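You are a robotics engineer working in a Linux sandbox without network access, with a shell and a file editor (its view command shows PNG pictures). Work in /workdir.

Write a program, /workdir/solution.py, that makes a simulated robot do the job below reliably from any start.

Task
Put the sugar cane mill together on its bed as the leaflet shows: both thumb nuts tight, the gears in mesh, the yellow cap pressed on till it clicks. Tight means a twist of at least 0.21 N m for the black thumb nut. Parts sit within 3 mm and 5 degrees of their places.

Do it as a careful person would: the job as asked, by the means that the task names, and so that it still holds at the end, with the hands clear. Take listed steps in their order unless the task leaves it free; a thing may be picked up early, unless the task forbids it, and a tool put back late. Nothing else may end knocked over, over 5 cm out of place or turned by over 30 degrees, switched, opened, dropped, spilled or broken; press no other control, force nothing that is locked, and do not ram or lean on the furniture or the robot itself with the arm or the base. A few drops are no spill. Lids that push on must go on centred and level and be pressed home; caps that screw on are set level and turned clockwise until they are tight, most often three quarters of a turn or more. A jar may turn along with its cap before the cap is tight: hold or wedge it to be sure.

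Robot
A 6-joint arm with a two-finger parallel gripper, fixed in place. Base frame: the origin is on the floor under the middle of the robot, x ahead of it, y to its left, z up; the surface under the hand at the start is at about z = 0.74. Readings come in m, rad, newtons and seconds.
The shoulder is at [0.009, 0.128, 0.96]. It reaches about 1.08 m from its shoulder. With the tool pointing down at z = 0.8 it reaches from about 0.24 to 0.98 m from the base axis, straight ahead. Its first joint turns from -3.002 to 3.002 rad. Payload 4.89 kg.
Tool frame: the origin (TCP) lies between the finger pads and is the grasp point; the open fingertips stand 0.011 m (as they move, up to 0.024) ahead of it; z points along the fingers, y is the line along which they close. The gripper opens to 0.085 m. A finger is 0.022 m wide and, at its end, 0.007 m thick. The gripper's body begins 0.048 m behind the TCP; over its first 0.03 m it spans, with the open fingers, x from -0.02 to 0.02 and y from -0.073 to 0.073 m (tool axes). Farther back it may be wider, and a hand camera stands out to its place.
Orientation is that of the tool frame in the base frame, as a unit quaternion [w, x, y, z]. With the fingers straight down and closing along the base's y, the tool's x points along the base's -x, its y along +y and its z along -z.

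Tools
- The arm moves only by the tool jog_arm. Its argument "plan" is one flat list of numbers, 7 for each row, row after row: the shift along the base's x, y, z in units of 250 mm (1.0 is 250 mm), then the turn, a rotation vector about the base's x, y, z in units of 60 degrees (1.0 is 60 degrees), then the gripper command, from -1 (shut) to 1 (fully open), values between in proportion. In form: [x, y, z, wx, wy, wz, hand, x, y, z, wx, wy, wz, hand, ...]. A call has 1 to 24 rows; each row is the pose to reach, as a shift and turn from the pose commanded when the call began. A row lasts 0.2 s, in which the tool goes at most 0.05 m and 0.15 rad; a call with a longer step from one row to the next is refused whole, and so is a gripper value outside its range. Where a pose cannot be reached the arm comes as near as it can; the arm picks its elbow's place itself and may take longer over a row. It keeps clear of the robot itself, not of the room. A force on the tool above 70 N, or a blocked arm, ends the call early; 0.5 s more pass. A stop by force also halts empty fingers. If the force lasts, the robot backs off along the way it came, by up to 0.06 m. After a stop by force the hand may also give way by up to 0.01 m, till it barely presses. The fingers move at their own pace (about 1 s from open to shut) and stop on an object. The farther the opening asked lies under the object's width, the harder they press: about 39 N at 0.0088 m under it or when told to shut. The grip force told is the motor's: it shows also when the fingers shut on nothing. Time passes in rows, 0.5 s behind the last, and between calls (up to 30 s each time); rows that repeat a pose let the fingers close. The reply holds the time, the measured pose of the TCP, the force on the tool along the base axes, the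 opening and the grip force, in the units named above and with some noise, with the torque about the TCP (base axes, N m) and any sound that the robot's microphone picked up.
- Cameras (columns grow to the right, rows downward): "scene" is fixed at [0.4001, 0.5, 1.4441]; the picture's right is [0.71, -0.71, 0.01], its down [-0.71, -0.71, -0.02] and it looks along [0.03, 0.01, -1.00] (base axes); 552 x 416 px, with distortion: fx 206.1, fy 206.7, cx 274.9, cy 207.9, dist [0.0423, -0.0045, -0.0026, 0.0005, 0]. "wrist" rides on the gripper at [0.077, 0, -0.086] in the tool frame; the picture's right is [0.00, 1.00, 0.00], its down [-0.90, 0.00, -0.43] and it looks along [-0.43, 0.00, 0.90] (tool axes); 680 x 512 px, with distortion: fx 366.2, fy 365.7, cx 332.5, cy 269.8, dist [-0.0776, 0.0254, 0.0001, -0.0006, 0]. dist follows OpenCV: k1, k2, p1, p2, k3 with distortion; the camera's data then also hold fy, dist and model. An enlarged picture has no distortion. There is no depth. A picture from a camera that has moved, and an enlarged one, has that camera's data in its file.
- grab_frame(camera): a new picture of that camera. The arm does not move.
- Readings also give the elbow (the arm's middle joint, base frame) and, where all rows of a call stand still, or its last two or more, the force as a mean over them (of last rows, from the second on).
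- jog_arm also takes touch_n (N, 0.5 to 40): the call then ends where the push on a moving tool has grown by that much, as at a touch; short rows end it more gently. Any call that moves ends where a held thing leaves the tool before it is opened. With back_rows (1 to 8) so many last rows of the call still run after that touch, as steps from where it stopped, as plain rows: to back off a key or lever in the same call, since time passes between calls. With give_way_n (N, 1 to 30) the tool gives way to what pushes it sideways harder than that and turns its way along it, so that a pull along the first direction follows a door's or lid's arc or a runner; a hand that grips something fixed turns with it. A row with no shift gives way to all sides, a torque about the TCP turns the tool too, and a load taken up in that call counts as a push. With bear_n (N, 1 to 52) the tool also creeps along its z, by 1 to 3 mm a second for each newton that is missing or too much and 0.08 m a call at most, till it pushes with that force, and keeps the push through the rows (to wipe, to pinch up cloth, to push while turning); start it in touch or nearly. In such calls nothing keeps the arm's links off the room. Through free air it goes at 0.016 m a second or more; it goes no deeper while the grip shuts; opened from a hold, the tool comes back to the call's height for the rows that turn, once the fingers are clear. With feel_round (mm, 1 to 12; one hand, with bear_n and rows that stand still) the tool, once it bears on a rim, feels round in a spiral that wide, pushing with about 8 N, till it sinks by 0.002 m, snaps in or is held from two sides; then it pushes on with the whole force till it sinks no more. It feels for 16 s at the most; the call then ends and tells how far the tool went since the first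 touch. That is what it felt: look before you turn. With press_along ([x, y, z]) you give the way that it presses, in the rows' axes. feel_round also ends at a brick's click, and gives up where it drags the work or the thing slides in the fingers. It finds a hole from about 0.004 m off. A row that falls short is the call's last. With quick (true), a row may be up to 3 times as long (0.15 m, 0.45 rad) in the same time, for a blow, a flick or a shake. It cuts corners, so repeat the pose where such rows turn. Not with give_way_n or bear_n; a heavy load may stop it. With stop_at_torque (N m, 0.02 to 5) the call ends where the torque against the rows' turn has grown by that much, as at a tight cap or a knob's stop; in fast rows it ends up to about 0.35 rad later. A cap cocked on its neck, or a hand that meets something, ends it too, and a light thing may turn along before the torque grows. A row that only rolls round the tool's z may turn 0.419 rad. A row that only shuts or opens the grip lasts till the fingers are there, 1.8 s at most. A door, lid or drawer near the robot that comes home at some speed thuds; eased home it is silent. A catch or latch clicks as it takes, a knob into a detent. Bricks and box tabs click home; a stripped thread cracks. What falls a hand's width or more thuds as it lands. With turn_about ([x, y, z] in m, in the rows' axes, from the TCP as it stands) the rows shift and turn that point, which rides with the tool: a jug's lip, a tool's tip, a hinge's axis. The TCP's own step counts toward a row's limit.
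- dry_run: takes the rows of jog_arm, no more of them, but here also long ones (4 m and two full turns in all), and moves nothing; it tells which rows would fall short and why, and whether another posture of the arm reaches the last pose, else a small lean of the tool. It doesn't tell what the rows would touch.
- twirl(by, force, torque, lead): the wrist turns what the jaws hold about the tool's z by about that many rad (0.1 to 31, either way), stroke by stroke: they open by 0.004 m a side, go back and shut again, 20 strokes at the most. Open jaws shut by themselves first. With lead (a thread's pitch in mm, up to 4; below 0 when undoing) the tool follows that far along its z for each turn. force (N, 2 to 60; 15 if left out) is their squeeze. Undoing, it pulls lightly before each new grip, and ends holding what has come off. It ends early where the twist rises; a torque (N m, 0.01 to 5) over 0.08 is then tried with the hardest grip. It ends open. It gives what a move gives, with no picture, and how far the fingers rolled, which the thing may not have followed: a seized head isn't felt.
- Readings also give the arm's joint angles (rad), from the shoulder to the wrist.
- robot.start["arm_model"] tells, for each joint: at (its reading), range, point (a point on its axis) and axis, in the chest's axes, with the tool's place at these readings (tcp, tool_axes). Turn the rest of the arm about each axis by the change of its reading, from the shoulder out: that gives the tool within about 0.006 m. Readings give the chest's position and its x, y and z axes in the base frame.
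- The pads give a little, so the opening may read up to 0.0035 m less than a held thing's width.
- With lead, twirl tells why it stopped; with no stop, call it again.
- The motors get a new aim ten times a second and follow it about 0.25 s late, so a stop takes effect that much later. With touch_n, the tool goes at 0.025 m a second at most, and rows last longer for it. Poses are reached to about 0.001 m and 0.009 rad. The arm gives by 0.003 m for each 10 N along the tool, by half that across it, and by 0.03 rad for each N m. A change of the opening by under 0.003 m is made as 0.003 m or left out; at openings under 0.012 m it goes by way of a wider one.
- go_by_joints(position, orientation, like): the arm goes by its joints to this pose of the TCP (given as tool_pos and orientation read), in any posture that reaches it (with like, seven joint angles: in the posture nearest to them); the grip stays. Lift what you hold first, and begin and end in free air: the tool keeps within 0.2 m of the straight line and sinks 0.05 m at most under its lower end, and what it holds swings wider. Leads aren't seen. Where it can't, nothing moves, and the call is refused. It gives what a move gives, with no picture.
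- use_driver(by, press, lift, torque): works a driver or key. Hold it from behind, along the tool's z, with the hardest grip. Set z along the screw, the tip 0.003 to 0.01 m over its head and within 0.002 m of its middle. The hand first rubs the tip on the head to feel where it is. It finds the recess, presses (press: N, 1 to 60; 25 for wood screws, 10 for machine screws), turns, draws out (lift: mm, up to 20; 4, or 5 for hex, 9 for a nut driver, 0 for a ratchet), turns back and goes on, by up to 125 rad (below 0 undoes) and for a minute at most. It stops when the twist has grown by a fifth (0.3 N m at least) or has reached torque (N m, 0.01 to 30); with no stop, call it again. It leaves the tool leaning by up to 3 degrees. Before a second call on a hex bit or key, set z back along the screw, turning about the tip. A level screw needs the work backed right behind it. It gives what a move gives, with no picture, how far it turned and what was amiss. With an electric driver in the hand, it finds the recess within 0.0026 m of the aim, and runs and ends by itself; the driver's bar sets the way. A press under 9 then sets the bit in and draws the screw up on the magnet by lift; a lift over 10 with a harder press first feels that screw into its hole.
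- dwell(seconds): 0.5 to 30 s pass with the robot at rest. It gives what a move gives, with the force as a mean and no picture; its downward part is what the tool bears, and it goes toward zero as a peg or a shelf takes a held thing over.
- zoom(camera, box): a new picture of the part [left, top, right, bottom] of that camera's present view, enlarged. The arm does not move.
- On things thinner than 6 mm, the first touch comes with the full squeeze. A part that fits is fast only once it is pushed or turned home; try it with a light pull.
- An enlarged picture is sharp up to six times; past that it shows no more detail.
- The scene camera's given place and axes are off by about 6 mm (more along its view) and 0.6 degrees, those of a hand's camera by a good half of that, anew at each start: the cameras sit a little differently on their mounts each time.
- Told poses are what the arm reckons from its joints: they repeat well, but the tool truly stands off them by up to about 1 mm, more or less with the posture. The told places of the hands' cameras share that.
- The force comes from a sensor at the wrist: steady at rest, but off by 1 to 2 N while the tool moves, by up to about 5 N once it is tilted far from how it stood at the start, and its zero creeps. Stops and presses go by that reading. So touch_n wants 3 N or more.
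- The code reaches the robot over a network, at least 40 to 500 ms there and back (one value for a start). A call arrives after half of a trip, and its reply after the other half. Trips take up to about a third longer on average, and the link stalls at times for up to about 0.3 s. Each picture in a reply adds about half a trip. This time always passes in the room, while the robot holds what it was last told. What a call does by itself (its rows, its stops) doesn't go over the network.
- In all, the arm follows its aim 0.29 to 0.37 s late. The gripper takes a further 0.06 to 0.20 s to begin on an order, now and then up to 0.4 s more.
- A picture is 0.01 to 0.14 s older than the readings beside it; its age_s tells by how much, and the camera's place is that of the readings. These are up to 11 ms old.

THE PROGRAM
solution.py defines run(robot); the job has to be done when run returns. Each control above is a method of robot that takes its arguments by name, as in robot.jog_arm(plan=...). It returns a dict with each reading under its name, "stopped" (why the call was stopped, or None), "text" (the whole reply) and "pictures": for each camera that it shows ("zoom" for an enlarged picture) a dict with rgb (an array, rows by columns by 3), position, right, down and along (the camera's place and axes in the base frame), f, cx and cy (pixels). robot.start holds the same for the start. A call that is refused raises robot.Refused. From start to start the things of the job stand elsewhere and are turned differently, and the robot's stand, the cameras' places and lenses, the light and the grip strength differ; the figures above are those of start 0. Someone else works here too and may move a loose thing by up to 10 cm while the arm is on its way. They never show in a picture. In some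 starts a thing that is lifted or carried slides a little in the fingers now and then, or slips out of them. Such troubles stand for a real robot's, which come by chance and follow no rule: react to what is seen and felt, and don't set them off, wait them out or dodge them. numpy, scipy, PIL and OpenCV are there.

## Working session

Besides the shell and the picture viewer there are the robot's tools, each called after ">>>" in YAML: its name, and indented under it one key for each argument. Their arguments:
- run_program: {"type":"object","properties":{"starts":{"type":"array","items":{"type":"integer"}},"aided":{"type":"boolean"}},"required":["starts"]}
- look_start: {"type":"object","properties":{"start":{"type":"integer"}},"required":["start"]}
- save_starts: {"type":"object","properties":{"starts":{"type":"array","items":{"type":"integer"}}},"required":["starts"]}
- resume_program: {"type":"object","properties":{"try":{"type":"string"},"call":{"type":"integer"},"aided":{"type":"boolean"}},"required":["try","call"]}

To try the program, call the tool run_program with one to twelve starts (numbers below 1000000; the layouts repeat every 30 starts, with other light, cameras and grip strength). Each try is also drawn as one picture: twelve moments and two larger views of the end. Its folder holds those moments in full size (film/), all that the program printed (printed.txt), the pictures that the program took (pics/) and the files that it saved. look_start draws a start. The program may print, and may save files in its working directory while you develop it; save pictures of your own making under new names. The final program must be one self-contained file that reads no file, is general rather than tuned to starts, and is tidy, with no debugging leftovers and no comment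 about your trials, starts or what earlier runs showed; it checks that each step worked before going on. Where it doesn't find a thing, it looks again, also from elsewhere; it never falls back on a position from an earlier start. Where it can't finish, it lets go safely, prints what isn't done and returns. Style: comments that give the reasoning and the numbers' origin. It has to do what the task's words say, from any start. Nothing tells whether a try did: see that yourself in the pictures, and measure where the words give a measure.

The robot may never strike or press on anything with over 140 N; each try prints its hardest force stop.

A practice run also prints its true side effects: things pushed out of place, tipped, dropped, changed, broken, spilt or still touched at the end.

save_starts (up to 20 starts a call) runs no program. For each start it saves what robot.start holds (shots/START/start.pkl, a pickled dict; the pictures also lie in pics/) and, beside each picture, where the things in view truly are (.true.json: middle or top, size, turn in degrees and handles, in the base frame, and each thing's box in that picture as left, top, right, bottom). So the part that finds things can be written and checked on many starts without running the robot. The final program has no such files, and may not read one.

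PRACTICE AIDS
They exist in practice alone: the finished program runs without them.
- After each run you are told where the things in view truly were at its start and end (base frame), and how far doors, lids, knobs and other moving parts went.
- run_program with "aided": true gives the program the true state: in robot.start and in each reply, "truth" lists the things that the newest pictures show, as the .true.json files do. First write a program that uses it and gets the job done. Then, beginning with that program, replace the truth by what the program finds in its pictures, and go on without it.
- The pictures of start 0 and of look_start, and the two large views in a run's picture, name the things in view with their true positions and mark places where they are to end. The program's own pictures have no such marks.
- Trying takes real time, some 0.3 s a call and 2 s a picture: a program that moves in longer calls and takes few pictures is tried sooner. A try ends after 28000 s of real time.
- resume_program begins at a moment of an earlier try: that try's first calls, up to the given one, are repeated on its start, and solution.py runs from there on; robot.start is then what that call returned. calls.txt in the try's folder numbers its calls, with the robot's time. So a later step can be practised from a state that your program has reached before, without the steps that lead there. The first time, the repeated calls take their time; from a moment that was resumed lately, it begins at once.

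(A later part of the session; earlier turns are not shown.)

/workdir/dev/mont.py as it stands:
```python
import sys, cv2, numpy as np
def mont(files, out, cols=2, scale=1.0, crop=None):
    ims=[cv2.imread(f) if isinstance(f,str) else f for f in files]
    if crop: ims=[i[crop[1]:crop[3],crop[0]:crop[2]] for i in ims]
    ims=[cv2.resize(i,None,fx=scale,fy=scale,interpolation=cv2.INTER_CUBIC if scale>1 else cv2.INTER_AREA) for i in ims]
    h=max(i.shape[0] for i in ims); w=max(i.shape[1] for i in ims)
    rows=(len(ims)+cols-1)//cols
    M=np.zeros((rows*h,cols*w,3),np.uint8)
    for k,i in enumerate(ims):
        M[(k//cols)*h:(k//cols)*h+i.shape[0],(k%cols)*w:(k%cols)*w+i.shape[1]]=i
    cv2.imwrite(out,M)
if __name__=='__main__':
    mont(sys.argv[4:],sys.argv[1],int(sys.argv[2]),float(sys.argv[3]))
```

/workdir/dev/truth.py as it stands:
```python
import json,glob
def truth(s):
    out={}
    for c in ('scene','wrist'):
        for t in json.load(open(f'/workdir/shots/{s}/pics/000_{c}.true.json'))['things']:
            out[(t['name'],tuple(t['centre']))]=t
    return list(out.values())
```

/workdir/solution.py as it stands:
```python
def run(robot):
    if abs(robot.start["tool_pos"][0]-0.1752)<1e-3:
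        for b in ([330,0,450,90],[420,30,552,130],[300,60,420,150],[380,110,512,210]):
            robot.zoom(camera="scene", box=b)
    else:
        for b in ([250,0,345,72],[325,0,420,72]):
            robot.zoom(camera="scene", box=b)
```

View /tmp/m.png

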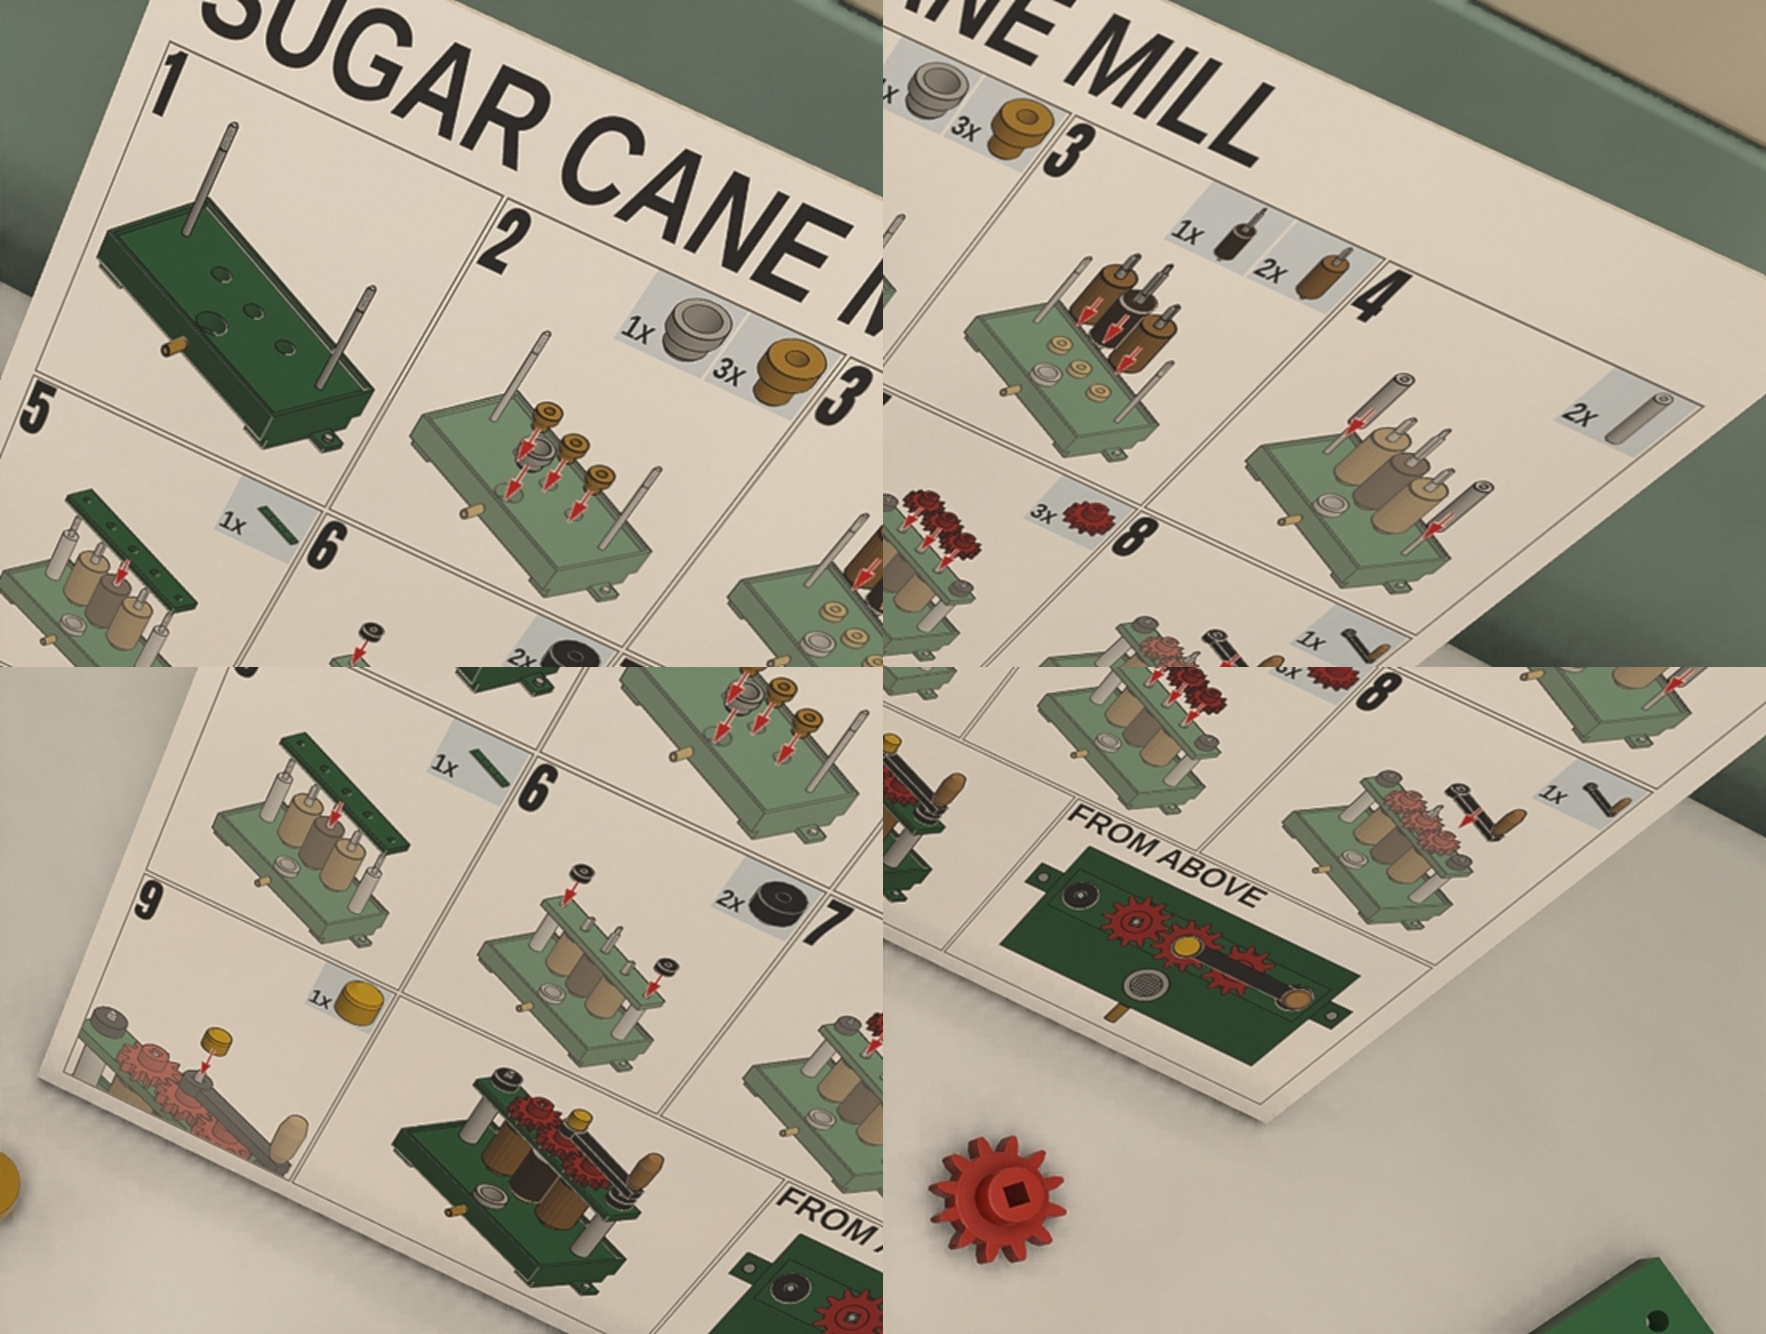

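```bash
cd /workdir; cat > dev/base0.py <<'E'
import numpy as np, cv2, time, pickle, os
from scipy.spatial.transform import Rotation as Rot
def quatR(q): return Rot.from_quat([q[1],q[2],q[3],q[0]]).as_matrix()
def Rquat(R):
    q=Rot.from_matrix(R).as_quat(); return [q[3],q[0],q[1],q[2]]
def rz(a): return Rot.from_rotvec([0,0,a]).as_matrix()
DOWN=np.diag([-1.,1,-1])
def down(yaw,pitch=0): return rz(yaw)@DOWN@Rot.from_rotvec([0,pitch,0]).as_matrix()
CAM=np.array([0.077,0,-0.086]); ALONG=np.array([-0.43,0,0.903])
class A:
    def __init__(s,robot):
        s.r=robot; s.g=1; s.up(robot.start); s.log=[]
    def up(s,d):
        s.d=d
        if 'tool_pos' in d:
            s.p=np.array(d['tool_pos']); s.R=quatR(d['orientation'])
        return d
    def go(s,p,R=None,g=None,step=0.045,hold=0,**k):
        if R is None: R=s.R
        if g is not None: s.g=g
        dp=np.array(p)-s.p; w=Rot.from_matrix(R@s.R.T).as_rotvec()
        n=int(max(1,np.ceil(np.linalg.norm(dp)/step),np.ceil(np.linalg.norm(w)/0.14)))
        m=(n+21)//22
        n=int(np.ceil(n/m))
        for j in range(m):
            rows=[list(dp/m*(i+1)/n/0.25)+list(w/m*(i+1)/n/(np.pi/3))+[s.g] for i in range(n)]
            rows+=[rows[-1]]*hold
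            d=s.up(s.r.jog_arm(plan=[float(x) for r in rows for x in r],**k))
            if d['stopped']: print('STOP',d['stopped']); break
        return d
    def look(s,t,yaw,dist,pitch=0):
        R=down(yaw,pitch)
        p=np.array(t)-R@(CAM+ALONG*dist)
        return s.go(p,R)
    def zoom(s,k,c=(340,256),tag=''):
        w,h=340/k,256/k
        d=s.r.zoom(camera='wrist',box=[int(c[0]-w),int(c[1]-h),int(c[0]+w),int(c[1]+h)])
        s.log.append(dict(tag=tag,p=s.p,R=s.R,pic=d['pictures']['zoom'],truth=d.get('truth')))
        return d
    def save(s,n): pickle.dump(s.log,open(n,'wb'))
E
cat dev/base0.py > solution.py; cat >> solution.py <<'E'
def run(robot):
    a=A(robot)
    print(os.getcwd(), os.path.exists('/workdir/dev/base0.py'))
    t=time.time()
    d=a.go(a.p+[0,0.05,0]); print(d['text'],d.keys(),d['pictures'].keys(),time.time()-t)
    t=time.time()
    d=robot.grab_frame(camera='wrist'); print(d['text'],d.keys(),time.time()-t)
    t=time.time()
    d=robot.zoom(camera='wrist',box=[0,0,680,512]); print(d['text'],d.keys(),{k:(v if k!='rgb' else v.shape) for k,v in d['pictures']['zoom'].items()},time.time()-t)
    d=robot.zoom(camera='wrist',box=[300,100,400,400]); print(d['text'],d.keys(),{k:(v if k!='rgb' else v.shape) for k,v in d['pictures']['zoom'].items()},time.time()-t)
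    d=robot.dwell(seconds=0.5); print(d['text'])
    d=robot.dry_run(plan=[3,3,0,0,0,0,1, 0,0,0,0,0,0,1]); print(d)
    bed=[0.60,0.53,0.77]
    for yaw in (0.78,0.78+1.3,0.78+2.6,0.78-0.5,0.78-1.8):
        d=a.look(bed,yaw,0.36); print(d['tool_pos'],d['orientation'],d['joint angles'])
        a.zoom(1.6,tag='bed')
    a.save('log.pkl')
E
```

```text
(no output)
```

>>> run_program:
  starts: [0]
  aided: true

```text
start 0: the program ran to its end; ended at 24 s after 17 calls; force stops 0; side effects: none; picture: runs/004_start0/film.png
truly, at the start (base frame, m): brass bush middle [0.341, 0.673, 0.75], turned 21.0 degrees; pale side roller middle [0.488, 0.643, 0.782], turned 35.0 degrees; red gear middle [0.466, 0.519, 0.751], turned -144.0 degrees; brass bush middle [0.538, 0.441, 0.75], turned 117.0 degrees; dark king roller middle [0.456, 0.895, 0.806], turned -68.0 degrees; red gear middle [0.687, 0.248, 0.751], turned -100.0 degrees; brass bush middle [0.239, 0.636, 0.75], turned 106.0 degrees; pale side roller middle [0.569, 0.752, 0.794], turned -122.0 degrees; red gear middle [0.755, 0.346, 0.751], turned 51.0 degrees; juice strainer middle [0.242, 0.765, 0.75], turned -60.0 degrees; spacer pillar middle [0.381, 0.453, 0.775], turned -130.0 degrees; spacer pillar middle [0.332, 0.533, 0.775], turned -107.0 degrees; green top plate middle [0.889, 0.359, 0.745], turned -136.0 degrees; mill crank middle [0.701, 0.581, 0.769], turned 36.0 degrees; black thumb nut middle [0.778, 0.504, 0.747], turned 33.0 degrees; black thumb nut middle [0.965, 0.348, 0.747], turned -52.0 degrees
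truly, at the end (base frame, m): brass bush middle [0.341, 0.673, 0.75], turned 21.0 degrees; pale side roller middle [0.488, 0.643, 0.782], turned 35.0 degrees; red gear middle [0.466, 0.519, 0.751], turned -144.0 degrees; brass bush middle [0.538, 0.441, 0.75], turned 117.0 degrees; dark king roller middle [0.456, 0.895, 0.806], turned -68.0 degrees; red gear middle [0.687, 0.248, 0.751], turned -100.0 degrees; brass bush middle [0.239, 0.636, 0.75], turned 106.0 degrees; pale side roller middle [0.569, 0.752, 0.794], turned -122.0 degrees; red gear middle [0.755, 0.346, 0.751], turned 51.0 degrees; juice strainer middle [0.242, 0.765, 0.75], turned -60.0 degrees; spacer pillar middle [0.381, 0.453, 0.775], turned -130.0 degrees; spacer pillar middle [0.332, 0.533, 0.775], turned -107.0 degrees; green top plate middle [0.889, 0.359, 0.745], turned -136.0 degrees; mill crank middle [0.701, 0.581, 0.769], turned 36.0 degrees; black thumb nut middle [0.778, 0.504, 0.747], turned 33.0 degrees; black thumb nut middle [0.965, 0.348, 0.747], turned -52.0 degrees
tre': [0.466, 0.519, 0.751], 'size': [0.056, 0.056, 0.022], 'yaw': -144.0, 'tilt': 0, 'foot_top_z': [0.74, 0.762]}, {'name': 'brass bush', 'centre': [0.538, 0.441, 0.75], 'size': [0.028, 0.028, 0.02], 'yaw': 117.0, 'tilt': 0, 'foot_top_z': [0.74, 0.76]}, {'name': 'dark king roller', 'centre': [0.456, 0.895, 0.806], 'size': [0.046, 0.046, 0.132], 'yaw': -68.0, 'tilt': 0, 'foot_top_z': [0.74, 0.872]}, {'name': 'red gear', 'centre': [0.687, 0.248, 0.751], 'size': [0.056, 0.056, 0.022], 'yaw': -100.0, 'tilt': 0, 'foot_top_z': [0.74, 0.762]}, {'name': 'brass bush', 'centre': [0.239, 0.636, 0.75], 'size': [0.028, 0.028, 0.02], 'yaw': 106.0, 'tilt': 0, 'foot_top_z': [0.74, 0.76]}, {'name': 'pale side roller', 'centre': [0.569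, 0.752, 0.794], 'size': [0.046, 0.046, 0.108], 'yaw': -122.0, 'tilt': 0, 'foot_top_z': [0.74, 0.848]}, {'name': 'red gear', 'centre': [0.755, 0.346, 0.751], 'size': [0.056, 0.056, 0.022], 'yaw': 51.0, 'tilt': 0, 'foot_top_z': [0.74, 0.762]}, {'name': 'juice strainer', 'centre': [0.242, 0.765, 0.75], 'size': [0.038, 0.038, 0.021], 'yaw': -60.0, 'tilt': 0, 'foot_top_z': [0.74, 0.761]}, {'name': 'spacer pillar', 'centre': [0.381, 0.453, 0.775], 'size': [0.022, 0.022, 0.07], 'yaw': -130.0, 'tilt': 0, 'foot_top_z': [0.74, 0.81]}, {'name': 'spacer pillar', 'centre': [0.332, 0.533, 0.775], 'size': [0.022, 0.022, 0.07], 'yaw': -107.0, 'tilt': 0, 'foot_top_z': [0.74, 0.81]}, {'name': 'green top plate', 'centre': [0.889, 0.359, 0.745], 'size': [0.244, 0.044, 0.01], 'yaw': -136.0, 'tilt': 0, 'foot_top_z': [0.74, 0.75]}, {'name': 'mill crank', 'centre': [0.701, 0.581, 0.769], 'size': [0.132, 0.025, 0.058], 'yaw': 36.0, 'tilt': 0, 'foot_top_z': [0.74, 0.798]}, {'name': 'black thumb nut', 'centre': [0.778, 0.504, 0.747], 'size': [0.03, 0.03, 0.015], 'yaw': 33.0, 'tilt': 0, 'foot_top_z': [0.74, 0.755]}, {'name': 'black thumb nut', 'centre': [0.965, 0.348, 0.747], 'size': [0.03, 0.03, 0.015], 'yaw': -52.0, 'tilt': 0, 'foot_top_z': [0.74, 0.755]}], 'pictures': {}}
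[0.5452, 0.4752, 1.0095] [0.0, -0.381, 0.925, 0.002] [0.574, 0.449, 0.0, 1.358, 1.808, 1.567, -0.208]
[0.6383, 0.4622, 1.0086] [0.0, 0.862, -0.507, -0.001] [0.492, 0.602, 0.0, 1.122, 1.723, 1.569, -1.587]
[0.6752, 0.5486, 1.0098] [0.003, 0.993, 0.118, 0.0] [0.565, 0.86, 0.0, 0.674, 1.532, 1.576, -2.812]
[0.5244, 0.5082, 1.0088] [0.001, -0.139, 0.99, -0.004] [0.637, 0.475, 0.0, 1.319, 1.792, 1.578, 0.358]
[0.5601, 0.596, 1.0089] [0.0, 0.486, 0.874, 0.0] [0.7, 0.707, 0.0, 0.946, 1.653, 1.571, 1.716]
```

```bash
cd /workdir; sed -e "s/'truth': \[.*\]}\]/TRUTH/" runs/004_start0/printed.txt | cut -c1-900 | head -70; cat runs/004_start0/calls.txt; ls runs/004_start0 runs/004_start0/pics | grep -v json | tr '\n' ' '; ls
```

```text
/workdir/runs/004_start0 True
time: 1.2
tool_pos: [0.4872, 0.3662, 1.0589]
orientation: [-0.001, 0.0, 1.0, -0.002]
force: [0.1, 0.2, -0.3]
moment: [-0.02, 0.0, 0.0]
gripper_width: 0.0852
gripper_force: 0.0
joint angles: [0.469, 0.15, 0.0, 1.625, 1.772, 1.573, 0.469]
elbow: [0.1131, 0.035, 1.38]
joints allow a turn about the tool's z of: [2.443, -3.491]
chest position: [0.0001, 0.0, 0.9599]
chest axes: [[1.0, 0.0, 0.0], [0.0, 1.0, 0.0], [0.0, 0.0, 1.0]] dict_keys(['stopped', 'text', 'time', 'tool_pos', 'orientation', 'force', 'moment', 'gripper_width', 'gripper_force', 'joint angles', 'elbow', "joints allow a turn about the tool's z of", 'chest position', 'chest axes', 'truth', 'pictures']) dict_keys([]) 1.2019357681274414
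taken dict_keys(['stopped', 'text', 'taken', 'truth', 'pictures']) 1.696537733078003
0.94 times; it has an f, cx and cy of its own dict_keys(['stopped', 'text', '0.94 times; it has an f, cx and cy of its own', 'truth', 'pictures']) {'position': array([0.4102, 0.3666, 1.145 ]), 'right': array([-0.0014,  1.    ,  0.0011]), 'down': array([9.032e-01, 8.000e-04, 4.293e-01]), 'along': array([ 0.4293,  0.0016, -0.9032]), 'f': 344.5, 'cx': 331.7, 'cy': 270.4, 'age_s': 0.121, 'rgb': (513, 680, 3)} 1.5471556186676025
1.68 times; it has an f, cx and cy of its own dict_keys(['stopped', 'text', '1.68 times; it has an f, cx and cy of its own', 'truth', 'pictures']) {'position': array([0.4101, 0.3666, 1.1451]), 'right': array([-0.0014,  1.    ,  0.0011]), 'down': array([9.032e-01, 8.000e-04, 4.293e-01]), 'along': array([ 0.4293,  0.0016, -0.9032]), 'f': 615.6, 'cx': 309.8, 'cy': 291.1, 'age_s': 0.097, 'rgb': (513, 680, 3)} 2.9270331859588623
time: 3.8
tool_pos: [0.4873, 0.3658, 1.0591]
orientation: [0.0, 0.0, 1.0, 0.0]
force: [0.4, 0.3, -0.3]
mean force: [0.22, 0.07, -0.41]
moment: [-0.04, 0.05, 0.01]
gripper_width: 0.0852
gripper_force: 0.1
joint angles: [0.468, 0.148, 0.0, 1.627, 1.773, 1.571, 0.468]
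elbow: [0.113, 0.0341, 1.3798]
chest position: [0.0001, 0.0, 0.9599]
chest axes: [[1.0, 0.0, 0.0], [0.0, 1.0, 0.0], [0.0, 0.0, 1.0]]
{'stopped': None, 'text': 'would fall short: row 1, 2 (row 1: joint 3 at its end (1 is at the shoulder); short by 0.769 m and 0.0 rad; another posture of the arm reaches the last pose)', 'would fall short': 'row 1, 2 (row 1: joint 3 at its end (1 is at the shoulder); short by 0.769 m and 0.0 rad; another posture of the arm reaches the last pose)', TRUTH, 'pictures': {}}
[0.5452, 0.4752, 1.0095] [0.0, -0.381, 0.925, 0.002] [0.574, 0.449, 0.0, 1.358, 1.808, 1.567, -0.208]
[0.6383, 0.4622, 1.0086] [0.0, 0.862, -0.507, -0.001] [0.492, 0.602, 0.0, 1.122, 1.723, 1.569, -1.587]
[0.6752, 0.5486, 1.0098] [0.003, 0.993, 0.118, 0.0] [0.565, 0.86, 0.0, 0.674, 1.532, 1.576, -2.812]
[0.5244, 0.5082, 1.0088] [0.001, -0.139, 0.99, -0.004] [0.637, 0.475, 0.0, 1.319, 1.792, 1.578, 0.358]
[0.5601, 0.596, 1.0089] [0.0, 0.486, 0.874, 0.0] [0.7, 0.707, 0.0, 0.946, 1.653, 1.571, 1.716]
1 1.2 s jog_arm
2 1.4 s grab_frame
3 1.9 s zoom
4 2.3 s zoom
5 3.8 s dwell
6 4.0 s dry_run
7 6.3 s jog_arm
8 6.6 s zoom
9 9.7 s jog_arm
10 9.9 s zoom
11 13.0 s jog_arm
12 13.3 s zoom
13 16.7 s jog_arm
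14 20.0 s jog_arm
15 20.3 s zoom
16 23.4 s jog_arm
17 23.7 s zoom
runs/004_start0: calls.txt film film.png log.pkl pics printed.txt solution.py  runs/004_start0/pics: 000_scene.png 000_wrist.png 002_wrist.png 003_zoom.png 004_zoom.png 009_zoom.png 011_zoom.png 014_zoom.png 018_zoom.png 020_zoom.png dev
pics
runs
shots
solution.py
start0
```

```bash
cd /workdir; python3 dev/mont.py /tmp/m.png 2 1.2 runs/004_start0/pics/{009,011,014,020}_zoom.png; python3 -c "
import pickle,numpy as np
from scipy.spatial.transform import Rotation as Rot
np.set_printoptions(precision=4,suppress=True,linewidth=200)
for s in range(20):
    d=pickle.load(open(f'shots/{s}/start.pkl','rb'))
    m=d['arm_model']; R=np.array(m['tool_axes']).T
    w=d['pictures']['wrist']
    print(s,R.T@(w['position']-d['tool_pos']),R.T@w['along'],R.T@w['right'],w['f'],w['cx'],w['cy'],w['rgb'].shape,d['pictures']['scene']['rgb'].shape,d['orientation'],d['joint angles'])
"
```

```text
0 [ 0.0773  0.0004 -0.0857] [-0.4298  0.0015  0.9029] [ 0.0013  1.     -0.0009] 366.2 332.5 269.8 (512, 680, 3) (416, 552, 3) [0.0, 0.0, 1.0, 0.0] [0.382, 0.075, 0.0, 1.709, 1.782, 1.571, 0.38]
1 [ 0.0775  0.0002 -0.0857] [-0.4301 -0.0014  0.9028] [-0.0001  1.      0.0015] 366.2 332.5 269.8 (512, 680, 3) (416, 552, 3) [0.0, 0.0, 1.0, 0.0] [0.642, -0.257, 0.0, 2.047, 1.792, 1.571, 0.641]
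2 [ 0.0775 -0.0004 -0.0857] [-0.431  -0.0003  0.9023] [0.     1.     0.0003] 366.2 332.5 269.8 (512, 680, 3) (416, 552, 3) [0.0, 0.0, 1.0, 0.0] [0.063, 0.161, 0.0, 1.398, 1.56, 1.571, 0.063]
3 [ 0.0773  0.0005 -0.086 ] [-0.431  -0.0005  0.9025] [0.0007 1.     0.0009] 366.2 332.5 269.8 (512, 680, 3) (416, 552, 3) [0.0, 0.0, 1.0, 0.0] [1.372, 0.22, 0.0, 1.419, 1.637, 1.571, 1.372]
4 [ 0.0767 -0.0008 -0.086 ] [-0.4308 -0.0005  0.9024] [-0.0014  1.     -0.0001] 366.2 332.5 269.8 (512, 680, 3) (416, 552, 3) [0.0, 0.0, 1.0, 0.0] [0.058, -0.009, 0.0, 1.792, 1.784, 1.571, 0.058]
5 [ 0.077  -0.0008 -0.0859] [-0.4305  0.0009  0.9026] [-0.0004  1.     -0.0014] 366.2 332.5 269.8 (512, 680, 3) (416, 552, 3) [-0.001, 0.0, 1.0, 0.0] [-1.185, -0.115, 0.0, 1.679, 1.562, 1.573, -1.185]
6 [ 0.0765 -0.001  -0.0859] [-0.4296 -0.0003  0.903 ] [-0.0005  1.      0.    ] 366.2 332.5 269.8 (512, 680, 3) (416, 552, 3) [0.0, 0.0, 1.0, 0.0] [0.595, -0.199, 0.0, 1.934, 1.735, 1.571, 0.595]
7 [ 0.0762 -0.     -0.0858] [-0.43    0.0011  0.9029] [ 0.0004  1.     -0.0011] 366.2 332.5 269.8 (512, 680, 3) (416, 552, 3) [0.001, 0.0, 1.0, 0.0] [0.805, 0.045, 0.0, 1.518, 1.566, 1.571, 0.805]
8 [ 0.078   0.0002 -0.0858] [-0.4304  0.0002  0.9026] [-0.0003  1.     -0.0004] 366.2 332.5 269.8 (512, 680, 3) (416, 552, 3) [0.001, -0.001, 1.0, 0.0] [0.236, 0.066, 0.0, 1.749, 1.815, 1.573, 0.236]
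9 [ 0.0763  0.0007 -0.0858] [-0.4295  0.0012  0.9031] [-0.0007  1.     -0.0017] 366.2 332.5 269.8 (512, 680, 3) (416, 552, 3) [-0.001, -0.001, 1.0, 0.0] [0.833, 0.124, 0.0, 1.51, 1.63, 1.571, 0.831]
10 [ 0.0767  0.0009 -0.0858] [-0.4308 -0.0008  0.9025] [-0.0003  1.      0.0008] 366.2 332.5 269.8 (512, 680, 3) (416, 552, 3) [0.002, 0.002, 1.0, 0.001] [0.284, -0.119, 0.0, 1.822, 1.707, 1.571, 0.288]
11 [ 0.0772  0.     -0.0857] [-0.4309  0.0004  0.9023] [ 0.0006  1.     -0.0001] 366.2 332.5 269.8 (512, 680, 3) (416, 552, 3) [0.0, 0.0, 1.0, 0.0] [1.049, -0.037, 0.0, 1.854, 1.819, 1.571, 1.049]
12 [ 0.0762 -0.0004 -0.0856] [-0.4296  0.0002  0.9031] [0.0011 1.     0.0004] 366.2 332.5 269.8 (512, 680, 3) (416, 552, 3) [0.0, 0.001, 1.0, 0.001] [-0.508, 0.108, 0.0, 1.55, 1.656, 1.571, -0.506]
13 [ 0.0774  0.0001 -0.0857] [-0.4312  0.0008  0.9022] [0.002  1.     0.0001] 366.2 332.5 269.8 (512, 680, 3) (416, 552, 3) [0.001, 0.001, 1.0, 0.001] [0.106, -0.3, 0.0, 1.981, 1.682, 1.569, 0.11]
14 [ 0.0778  0.0004 -0.0857] [-0.4308 -0.0005  0.9025] [-0.0003  1.      0.0004] 366.2 332.5 269.8 (512, 680, 3) (416, 552, 3) [0.001, -0.001, 1.0, 0.001] [0.935, 0.244, 0.0, 1.532, 1.777, 1.571, 0.935]
15 [ 0.0778 -0.0004 -0.0857] [-0.4309 -0.0009  0.9024] [-0.0005  1.      0.0007] 366.2 332.5 269.8 (512, 680, 3) (416, 552, 3) [0.0, 0.0, 1.0, 0.0] [0.026, 0.159, 0.0, 1.63, 1.789, 1.571, 0.026]
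16 [ 0.0774 -0.0008 -0.0858] [-0.4292 -0.0008  0.9032] [-0.0006  1.      0.0007] 366.2 332.5 269.8 (512, 680, 3) (416, 552, 3) [0.0, 0.0, 1.0, 0.0] [-1.723, 0.173, 0.0, 1.559, 1.733, 1.571, -1.723]
17 [ 0.0777  0.0001 -0.0858] [-0.4315  0.0015  0.902 ] [ 0.0015  1.     -0.0011] 366.2 332.5 269.8 (512, 680, 3) (416, 552, 3) [0.0, -0.001, 1.0, -0.002] [1.599, 0.155, 0.0, 1.447, 1.6, 1.571, 1.597]
18 [ 0.0775 -0.0004 -0.0859] [-0.4295 -0.0006  0.903 ] [0.0005 1.     0.0008] 366.2 332.5 269.8 (512, 680, 3) (416, 552, 3) [0.0, 0.001, 1.0, 0.0] [0.768, 0.117, 0.0, 1.482, 1.599, 1.571, 0.768]
19 [ 0.0759  0.0001 -0.086 ] [-0.4315  0.0003  0.9021] [0.0008 1.     0.0002] 366.2 332.5 269.8 (512, 680, 3) (416, 552, 3) [0.0, 0.0, 1.0, 0.0] [1.689, -0.007, 0.0, 1.735, 1.728, 1.571, 1.689]
```

View /tmp/m.png

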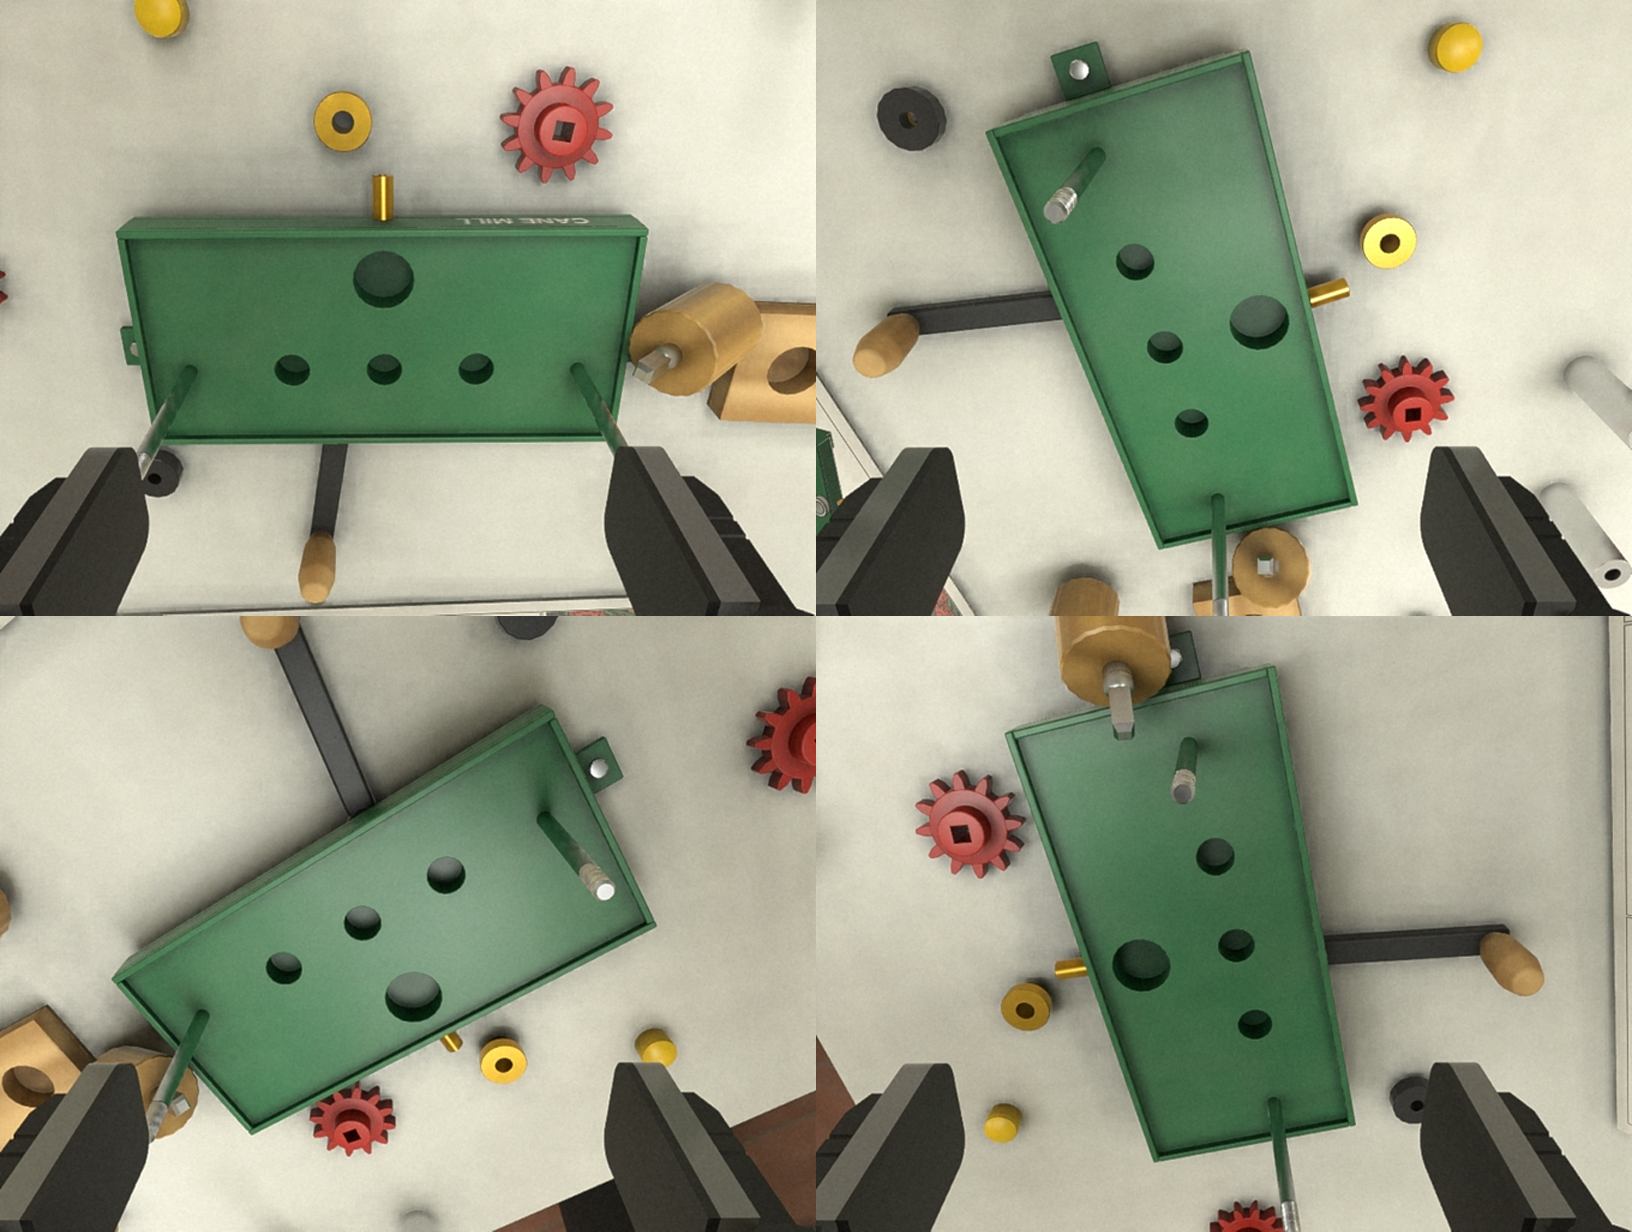

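```bash
cd /workdir; cat > dev/layout.py <<'E'
import sys,pickle,json; sys.path.insert(0,'/workdir/dev')
from truth import *; from mont import mont
import numpy as np, cv2
def proj(pic,P):
    R=np.array([pic['right'],pic['down'],pic['along']]); q=(P-pic['position'])@R.T
    x=q[...,0]/q[...,2]; y=q[...,1]/q[...,2]
    if 'dist' in pic:
        k1,k2,p1,p2,k3=pic['dist']; r2=np.minimum(x*x+y*y,4); f=1+k1*r2+k2*r2**2
        x,y=x*f+2*p1*x*y+p2*(r2+2*x*x),y*f+p1*(r2+2*y*y)+2*p2*x*y
    return np.stack([x*pic['f']+pic['cx'],y*pic.get('fy',pic['f'])+pic['cy']],-1)
beds={}
ims=[]
for s in range(20):
    d=pickle.load(open(f'/workdir/shots/{s}/start.pkl','rb')); pic=d['pictures']['scene']
    T=truth(s); c=np.mean([t['centre'] for t in T],0)
    g=np.arange(-0.4,0.4,0.002); X,Y=np.meshgrid(c[0]+g,c[1]+g)
    uv=proj(pic,np.stack([X,Y,X*0+0.772],-1)).astype(np.float32)
    im=cv2.remap(pic['rgb'],uv[...,0],uv[...,1],1).astype(float)
    m=((im[...,1]>1.3*im[...,0])&(im[...,1]>1.1*im[...,2])).astype(np.uint8)
    m=cv2.morphologyEx(m,cv2.MORPH_CLOSE,np.ones((5,5))); m=cv2.morphologyEx(m,cv2.MORPH_OPEN,cv2.getStructuringElement(2,(33,33)))
    n,l,st,ce=cv2.connectedComponentsWithStats(m)
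    k=1+np.argmin(np.linalg.norm(ce[1:]-200,axis=1))
    P=np.stack([X[l==k],Y[l==k]],1); mu=P.mean(0); w,v=np.linalg.eigh(np.cov(P.T)); b=v[:,0]*np.sign(v[:,0]@mu)
    a=np.array([b[1],-b[0]]); beds[s]=(mu,a,b)
    print(s,mu.round(3),'r',np.linalg.norm(mu).round(3),'az',np.degrees(np.arctan2(mu[1],mu[0])).round(),'back',np.degrees(np.arctan2(b[1],b[0])).round(),'robot in bed',np.round([-mu@a,-mu@b],2),'far',[(t['name'][:9],round(float(np.hypot(t['centre'][0]-0.06,t['centre'][1])),3)) for t in T if np.hypot(t['centre'][0]-0.06,t['centre'][1])>0.9])
    U,V=np.meshgrid(np.arange(-0.65,0.65,0.002),np.arange(0.42,-0.38,-0.002))
    uv=proj(pic,np.stack([mu[0]+U*a[0]+V*b[0],mu[1]+U*a[1]+V*b[1],U*0+0.74],-1)).astype(np.float32)
    im=cv2.remap(pic['rgb'],uv[...,0],uv[...,1],1)[...,::-1].copy(); cv2.putText(im,str(s),(5,25),0,1,(255,0,0),2); ims.append(im)
pickle.dump(beds,open('/workdir/dev/beds.pkl','wb'))
im=np.full((800,1300,3),255,np.uint8)
col={'brass bush':(0,200,255),'red gear':(0,0,255),'pale side roller':(50,120,200),'dark king roller':(20,40,80),'spacer pillar':(160,160,160),'juice strainer':(255,0,0),'green top plate':(0,160,0),'mill crank':(255,0,255),'black thumb nut':(0,0,0)}
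px=lambda q:(int(650+q[0]*1000),int(400-q[1]*1000))
cv2.rectangle(im,px((-.125,.06)),px((.125,-.06)),(0,120,0),2)
for s in range(20):
    mu,a,b=beds[s]
    for t in truth(s):
        q=np.array(t['centre'][:2])-mu; q=np.array([q@a,q@b])
        if t['size'][0]>0.1:
            y=np.radians(t['yaw']); e=np.array([np.cos(y),np.sin(y)]); e=np.array([e@a,e@b])*t['size'][0]/2
            cv2.line(im,px(q-e),px(q+e),col[t['name']],2); cv2.circle(im,px(q-e),4,col[t['name']],-1)
        else: cv2.circle(im,px(q),int(t['size'][0]*500),col[t['name']],2)
cv2.imwrite('/tmp/a.png',im)
mont(ims,'/tmp/m.png',4,0.72)
E
python3 dev/layout.py
```

```text
0 [0.627 0.53 ] r 0.82 az 40.0 back 47.0 robot in bed [-0.1  -0.81] far [('dark king', 0.979), ('pale side', 0.908), ('green top', 0.903), ('black thu', 0.97)]
1 [0.436 0.548] r 0.7 az 51.0 back 48.0 robot in bed [ 0.04 -0.7 ] far [('juice str', 0.989)]
2 [ 0.596 -0.246] r 0.645 az -22.0 back -44.0 robot in bed [ 0.24 -0.6 ] far []
3 [0.533 0.391] r 0.661 az 36.0 back 48.0 robot in bed [-0.13 -0.65] far []
4 [0.467 0.677] r 0.823 az 55.0 back 45.0 robot in bed [ 0.15 -0.81] far [('pale side', 0.929), ('spacer pi', 0.937), ('spacer pi', 0.987), ('green top', 0.919)]
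5 [ 0.807 -0.045] r 0.808 az -3.0 back -1.0 robot in bed [-0.03 -0.81] far [('red gear', 0.93), ('dark king', 0.993), ('green top', 1.03)]
6 [0.481 0.522] r 0.71 az 47.0 back 49.0 robot in bed [-0.03 -0.71] far [('spacer pi', 0.977)]
7 [0.587 0.548] r 0.803 az 43.0 back -11.0 robot in bed [ 0.65 -0.48] far [('red gear', 0.966)]
8 [0.544 0.605] r 0.814 az 48.0 back 45.0 robot in bed [ 0.04 -0.81] far [('pale side', 0.918), ('brass bus', 0.933), ('spacer pi', 0.969)]
9 [0.557 0.574] r 0.799 az 46.0 back 37.0 robot in bed [ 0.13 -0.79] far [('brass bus', 1.0), ('pale side', 0.926), ('dark king', 0.999), ('green top', 0.962)]
10 [0.539 0.533] r 0.758 az 45.0 back 45.0 robot in bed [-0.   -0.76] far [('pale side', 0.995), ('juice str', 0.908), ('green top', 0.97)]
11 [0.586 0.493] r 0.766 az 40.0 back 19.0 robot in bed [ 0.27 -0.72] far [('pale side', 0.907), ('juice str', 0.989), ('green top', 0.915)]
12 [ 0.677 -0.284] r 0.734 az -23.0 back 2.0 robot in bed [-0.31 -0.67] far []
13 [0.422 0.634] r 0.762 az 56.0 back 45.0 robot in bed [ 0.15 -0.75] far [('dark king', 0.956), ('brass bus', 1.005), ('juice str', 0.906), ('spacer pi', 1.022)]
14 [0.549 0.55 ] r 0.777 az 45.0 back 40.0 robot in bed [ 0.07 -0.77] far []
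15 [0.471 0.532] r 0.711 az 48.0 back 45.0 robot in bed [ 0.05 -0.71] far [('brass bus', 0.984)]
16 [ 0.51  -0.571] r 0.766 az -48.0 back -7.0 robot in bed [-0.5  -0.58] far [('dark king', 0.927), ('brass bus', 0.909), ('pale side', 0.905)]
17 [0.437 0.557] r 0.708 az 52.0 back 46.0 robot in bed [ 0.07 -0.7 ] far [('pale side', 0.921), ('brass bus', 0.941)]
18 [0.474 0.499] r 0.688 az 46.0 back 94.0 robot in bed [-0.51 -0.46] far [('brass bus', 0.93), ('pale side', 0.914)]
19 [0.427 0.564] r 0.707 az 53.0 back 47.0 robot in bed [ 0.07 -0.7 ] far [('pale side', 0.967), ('spacer pi', 0.995), ('spacer pi', 0.928)]
```

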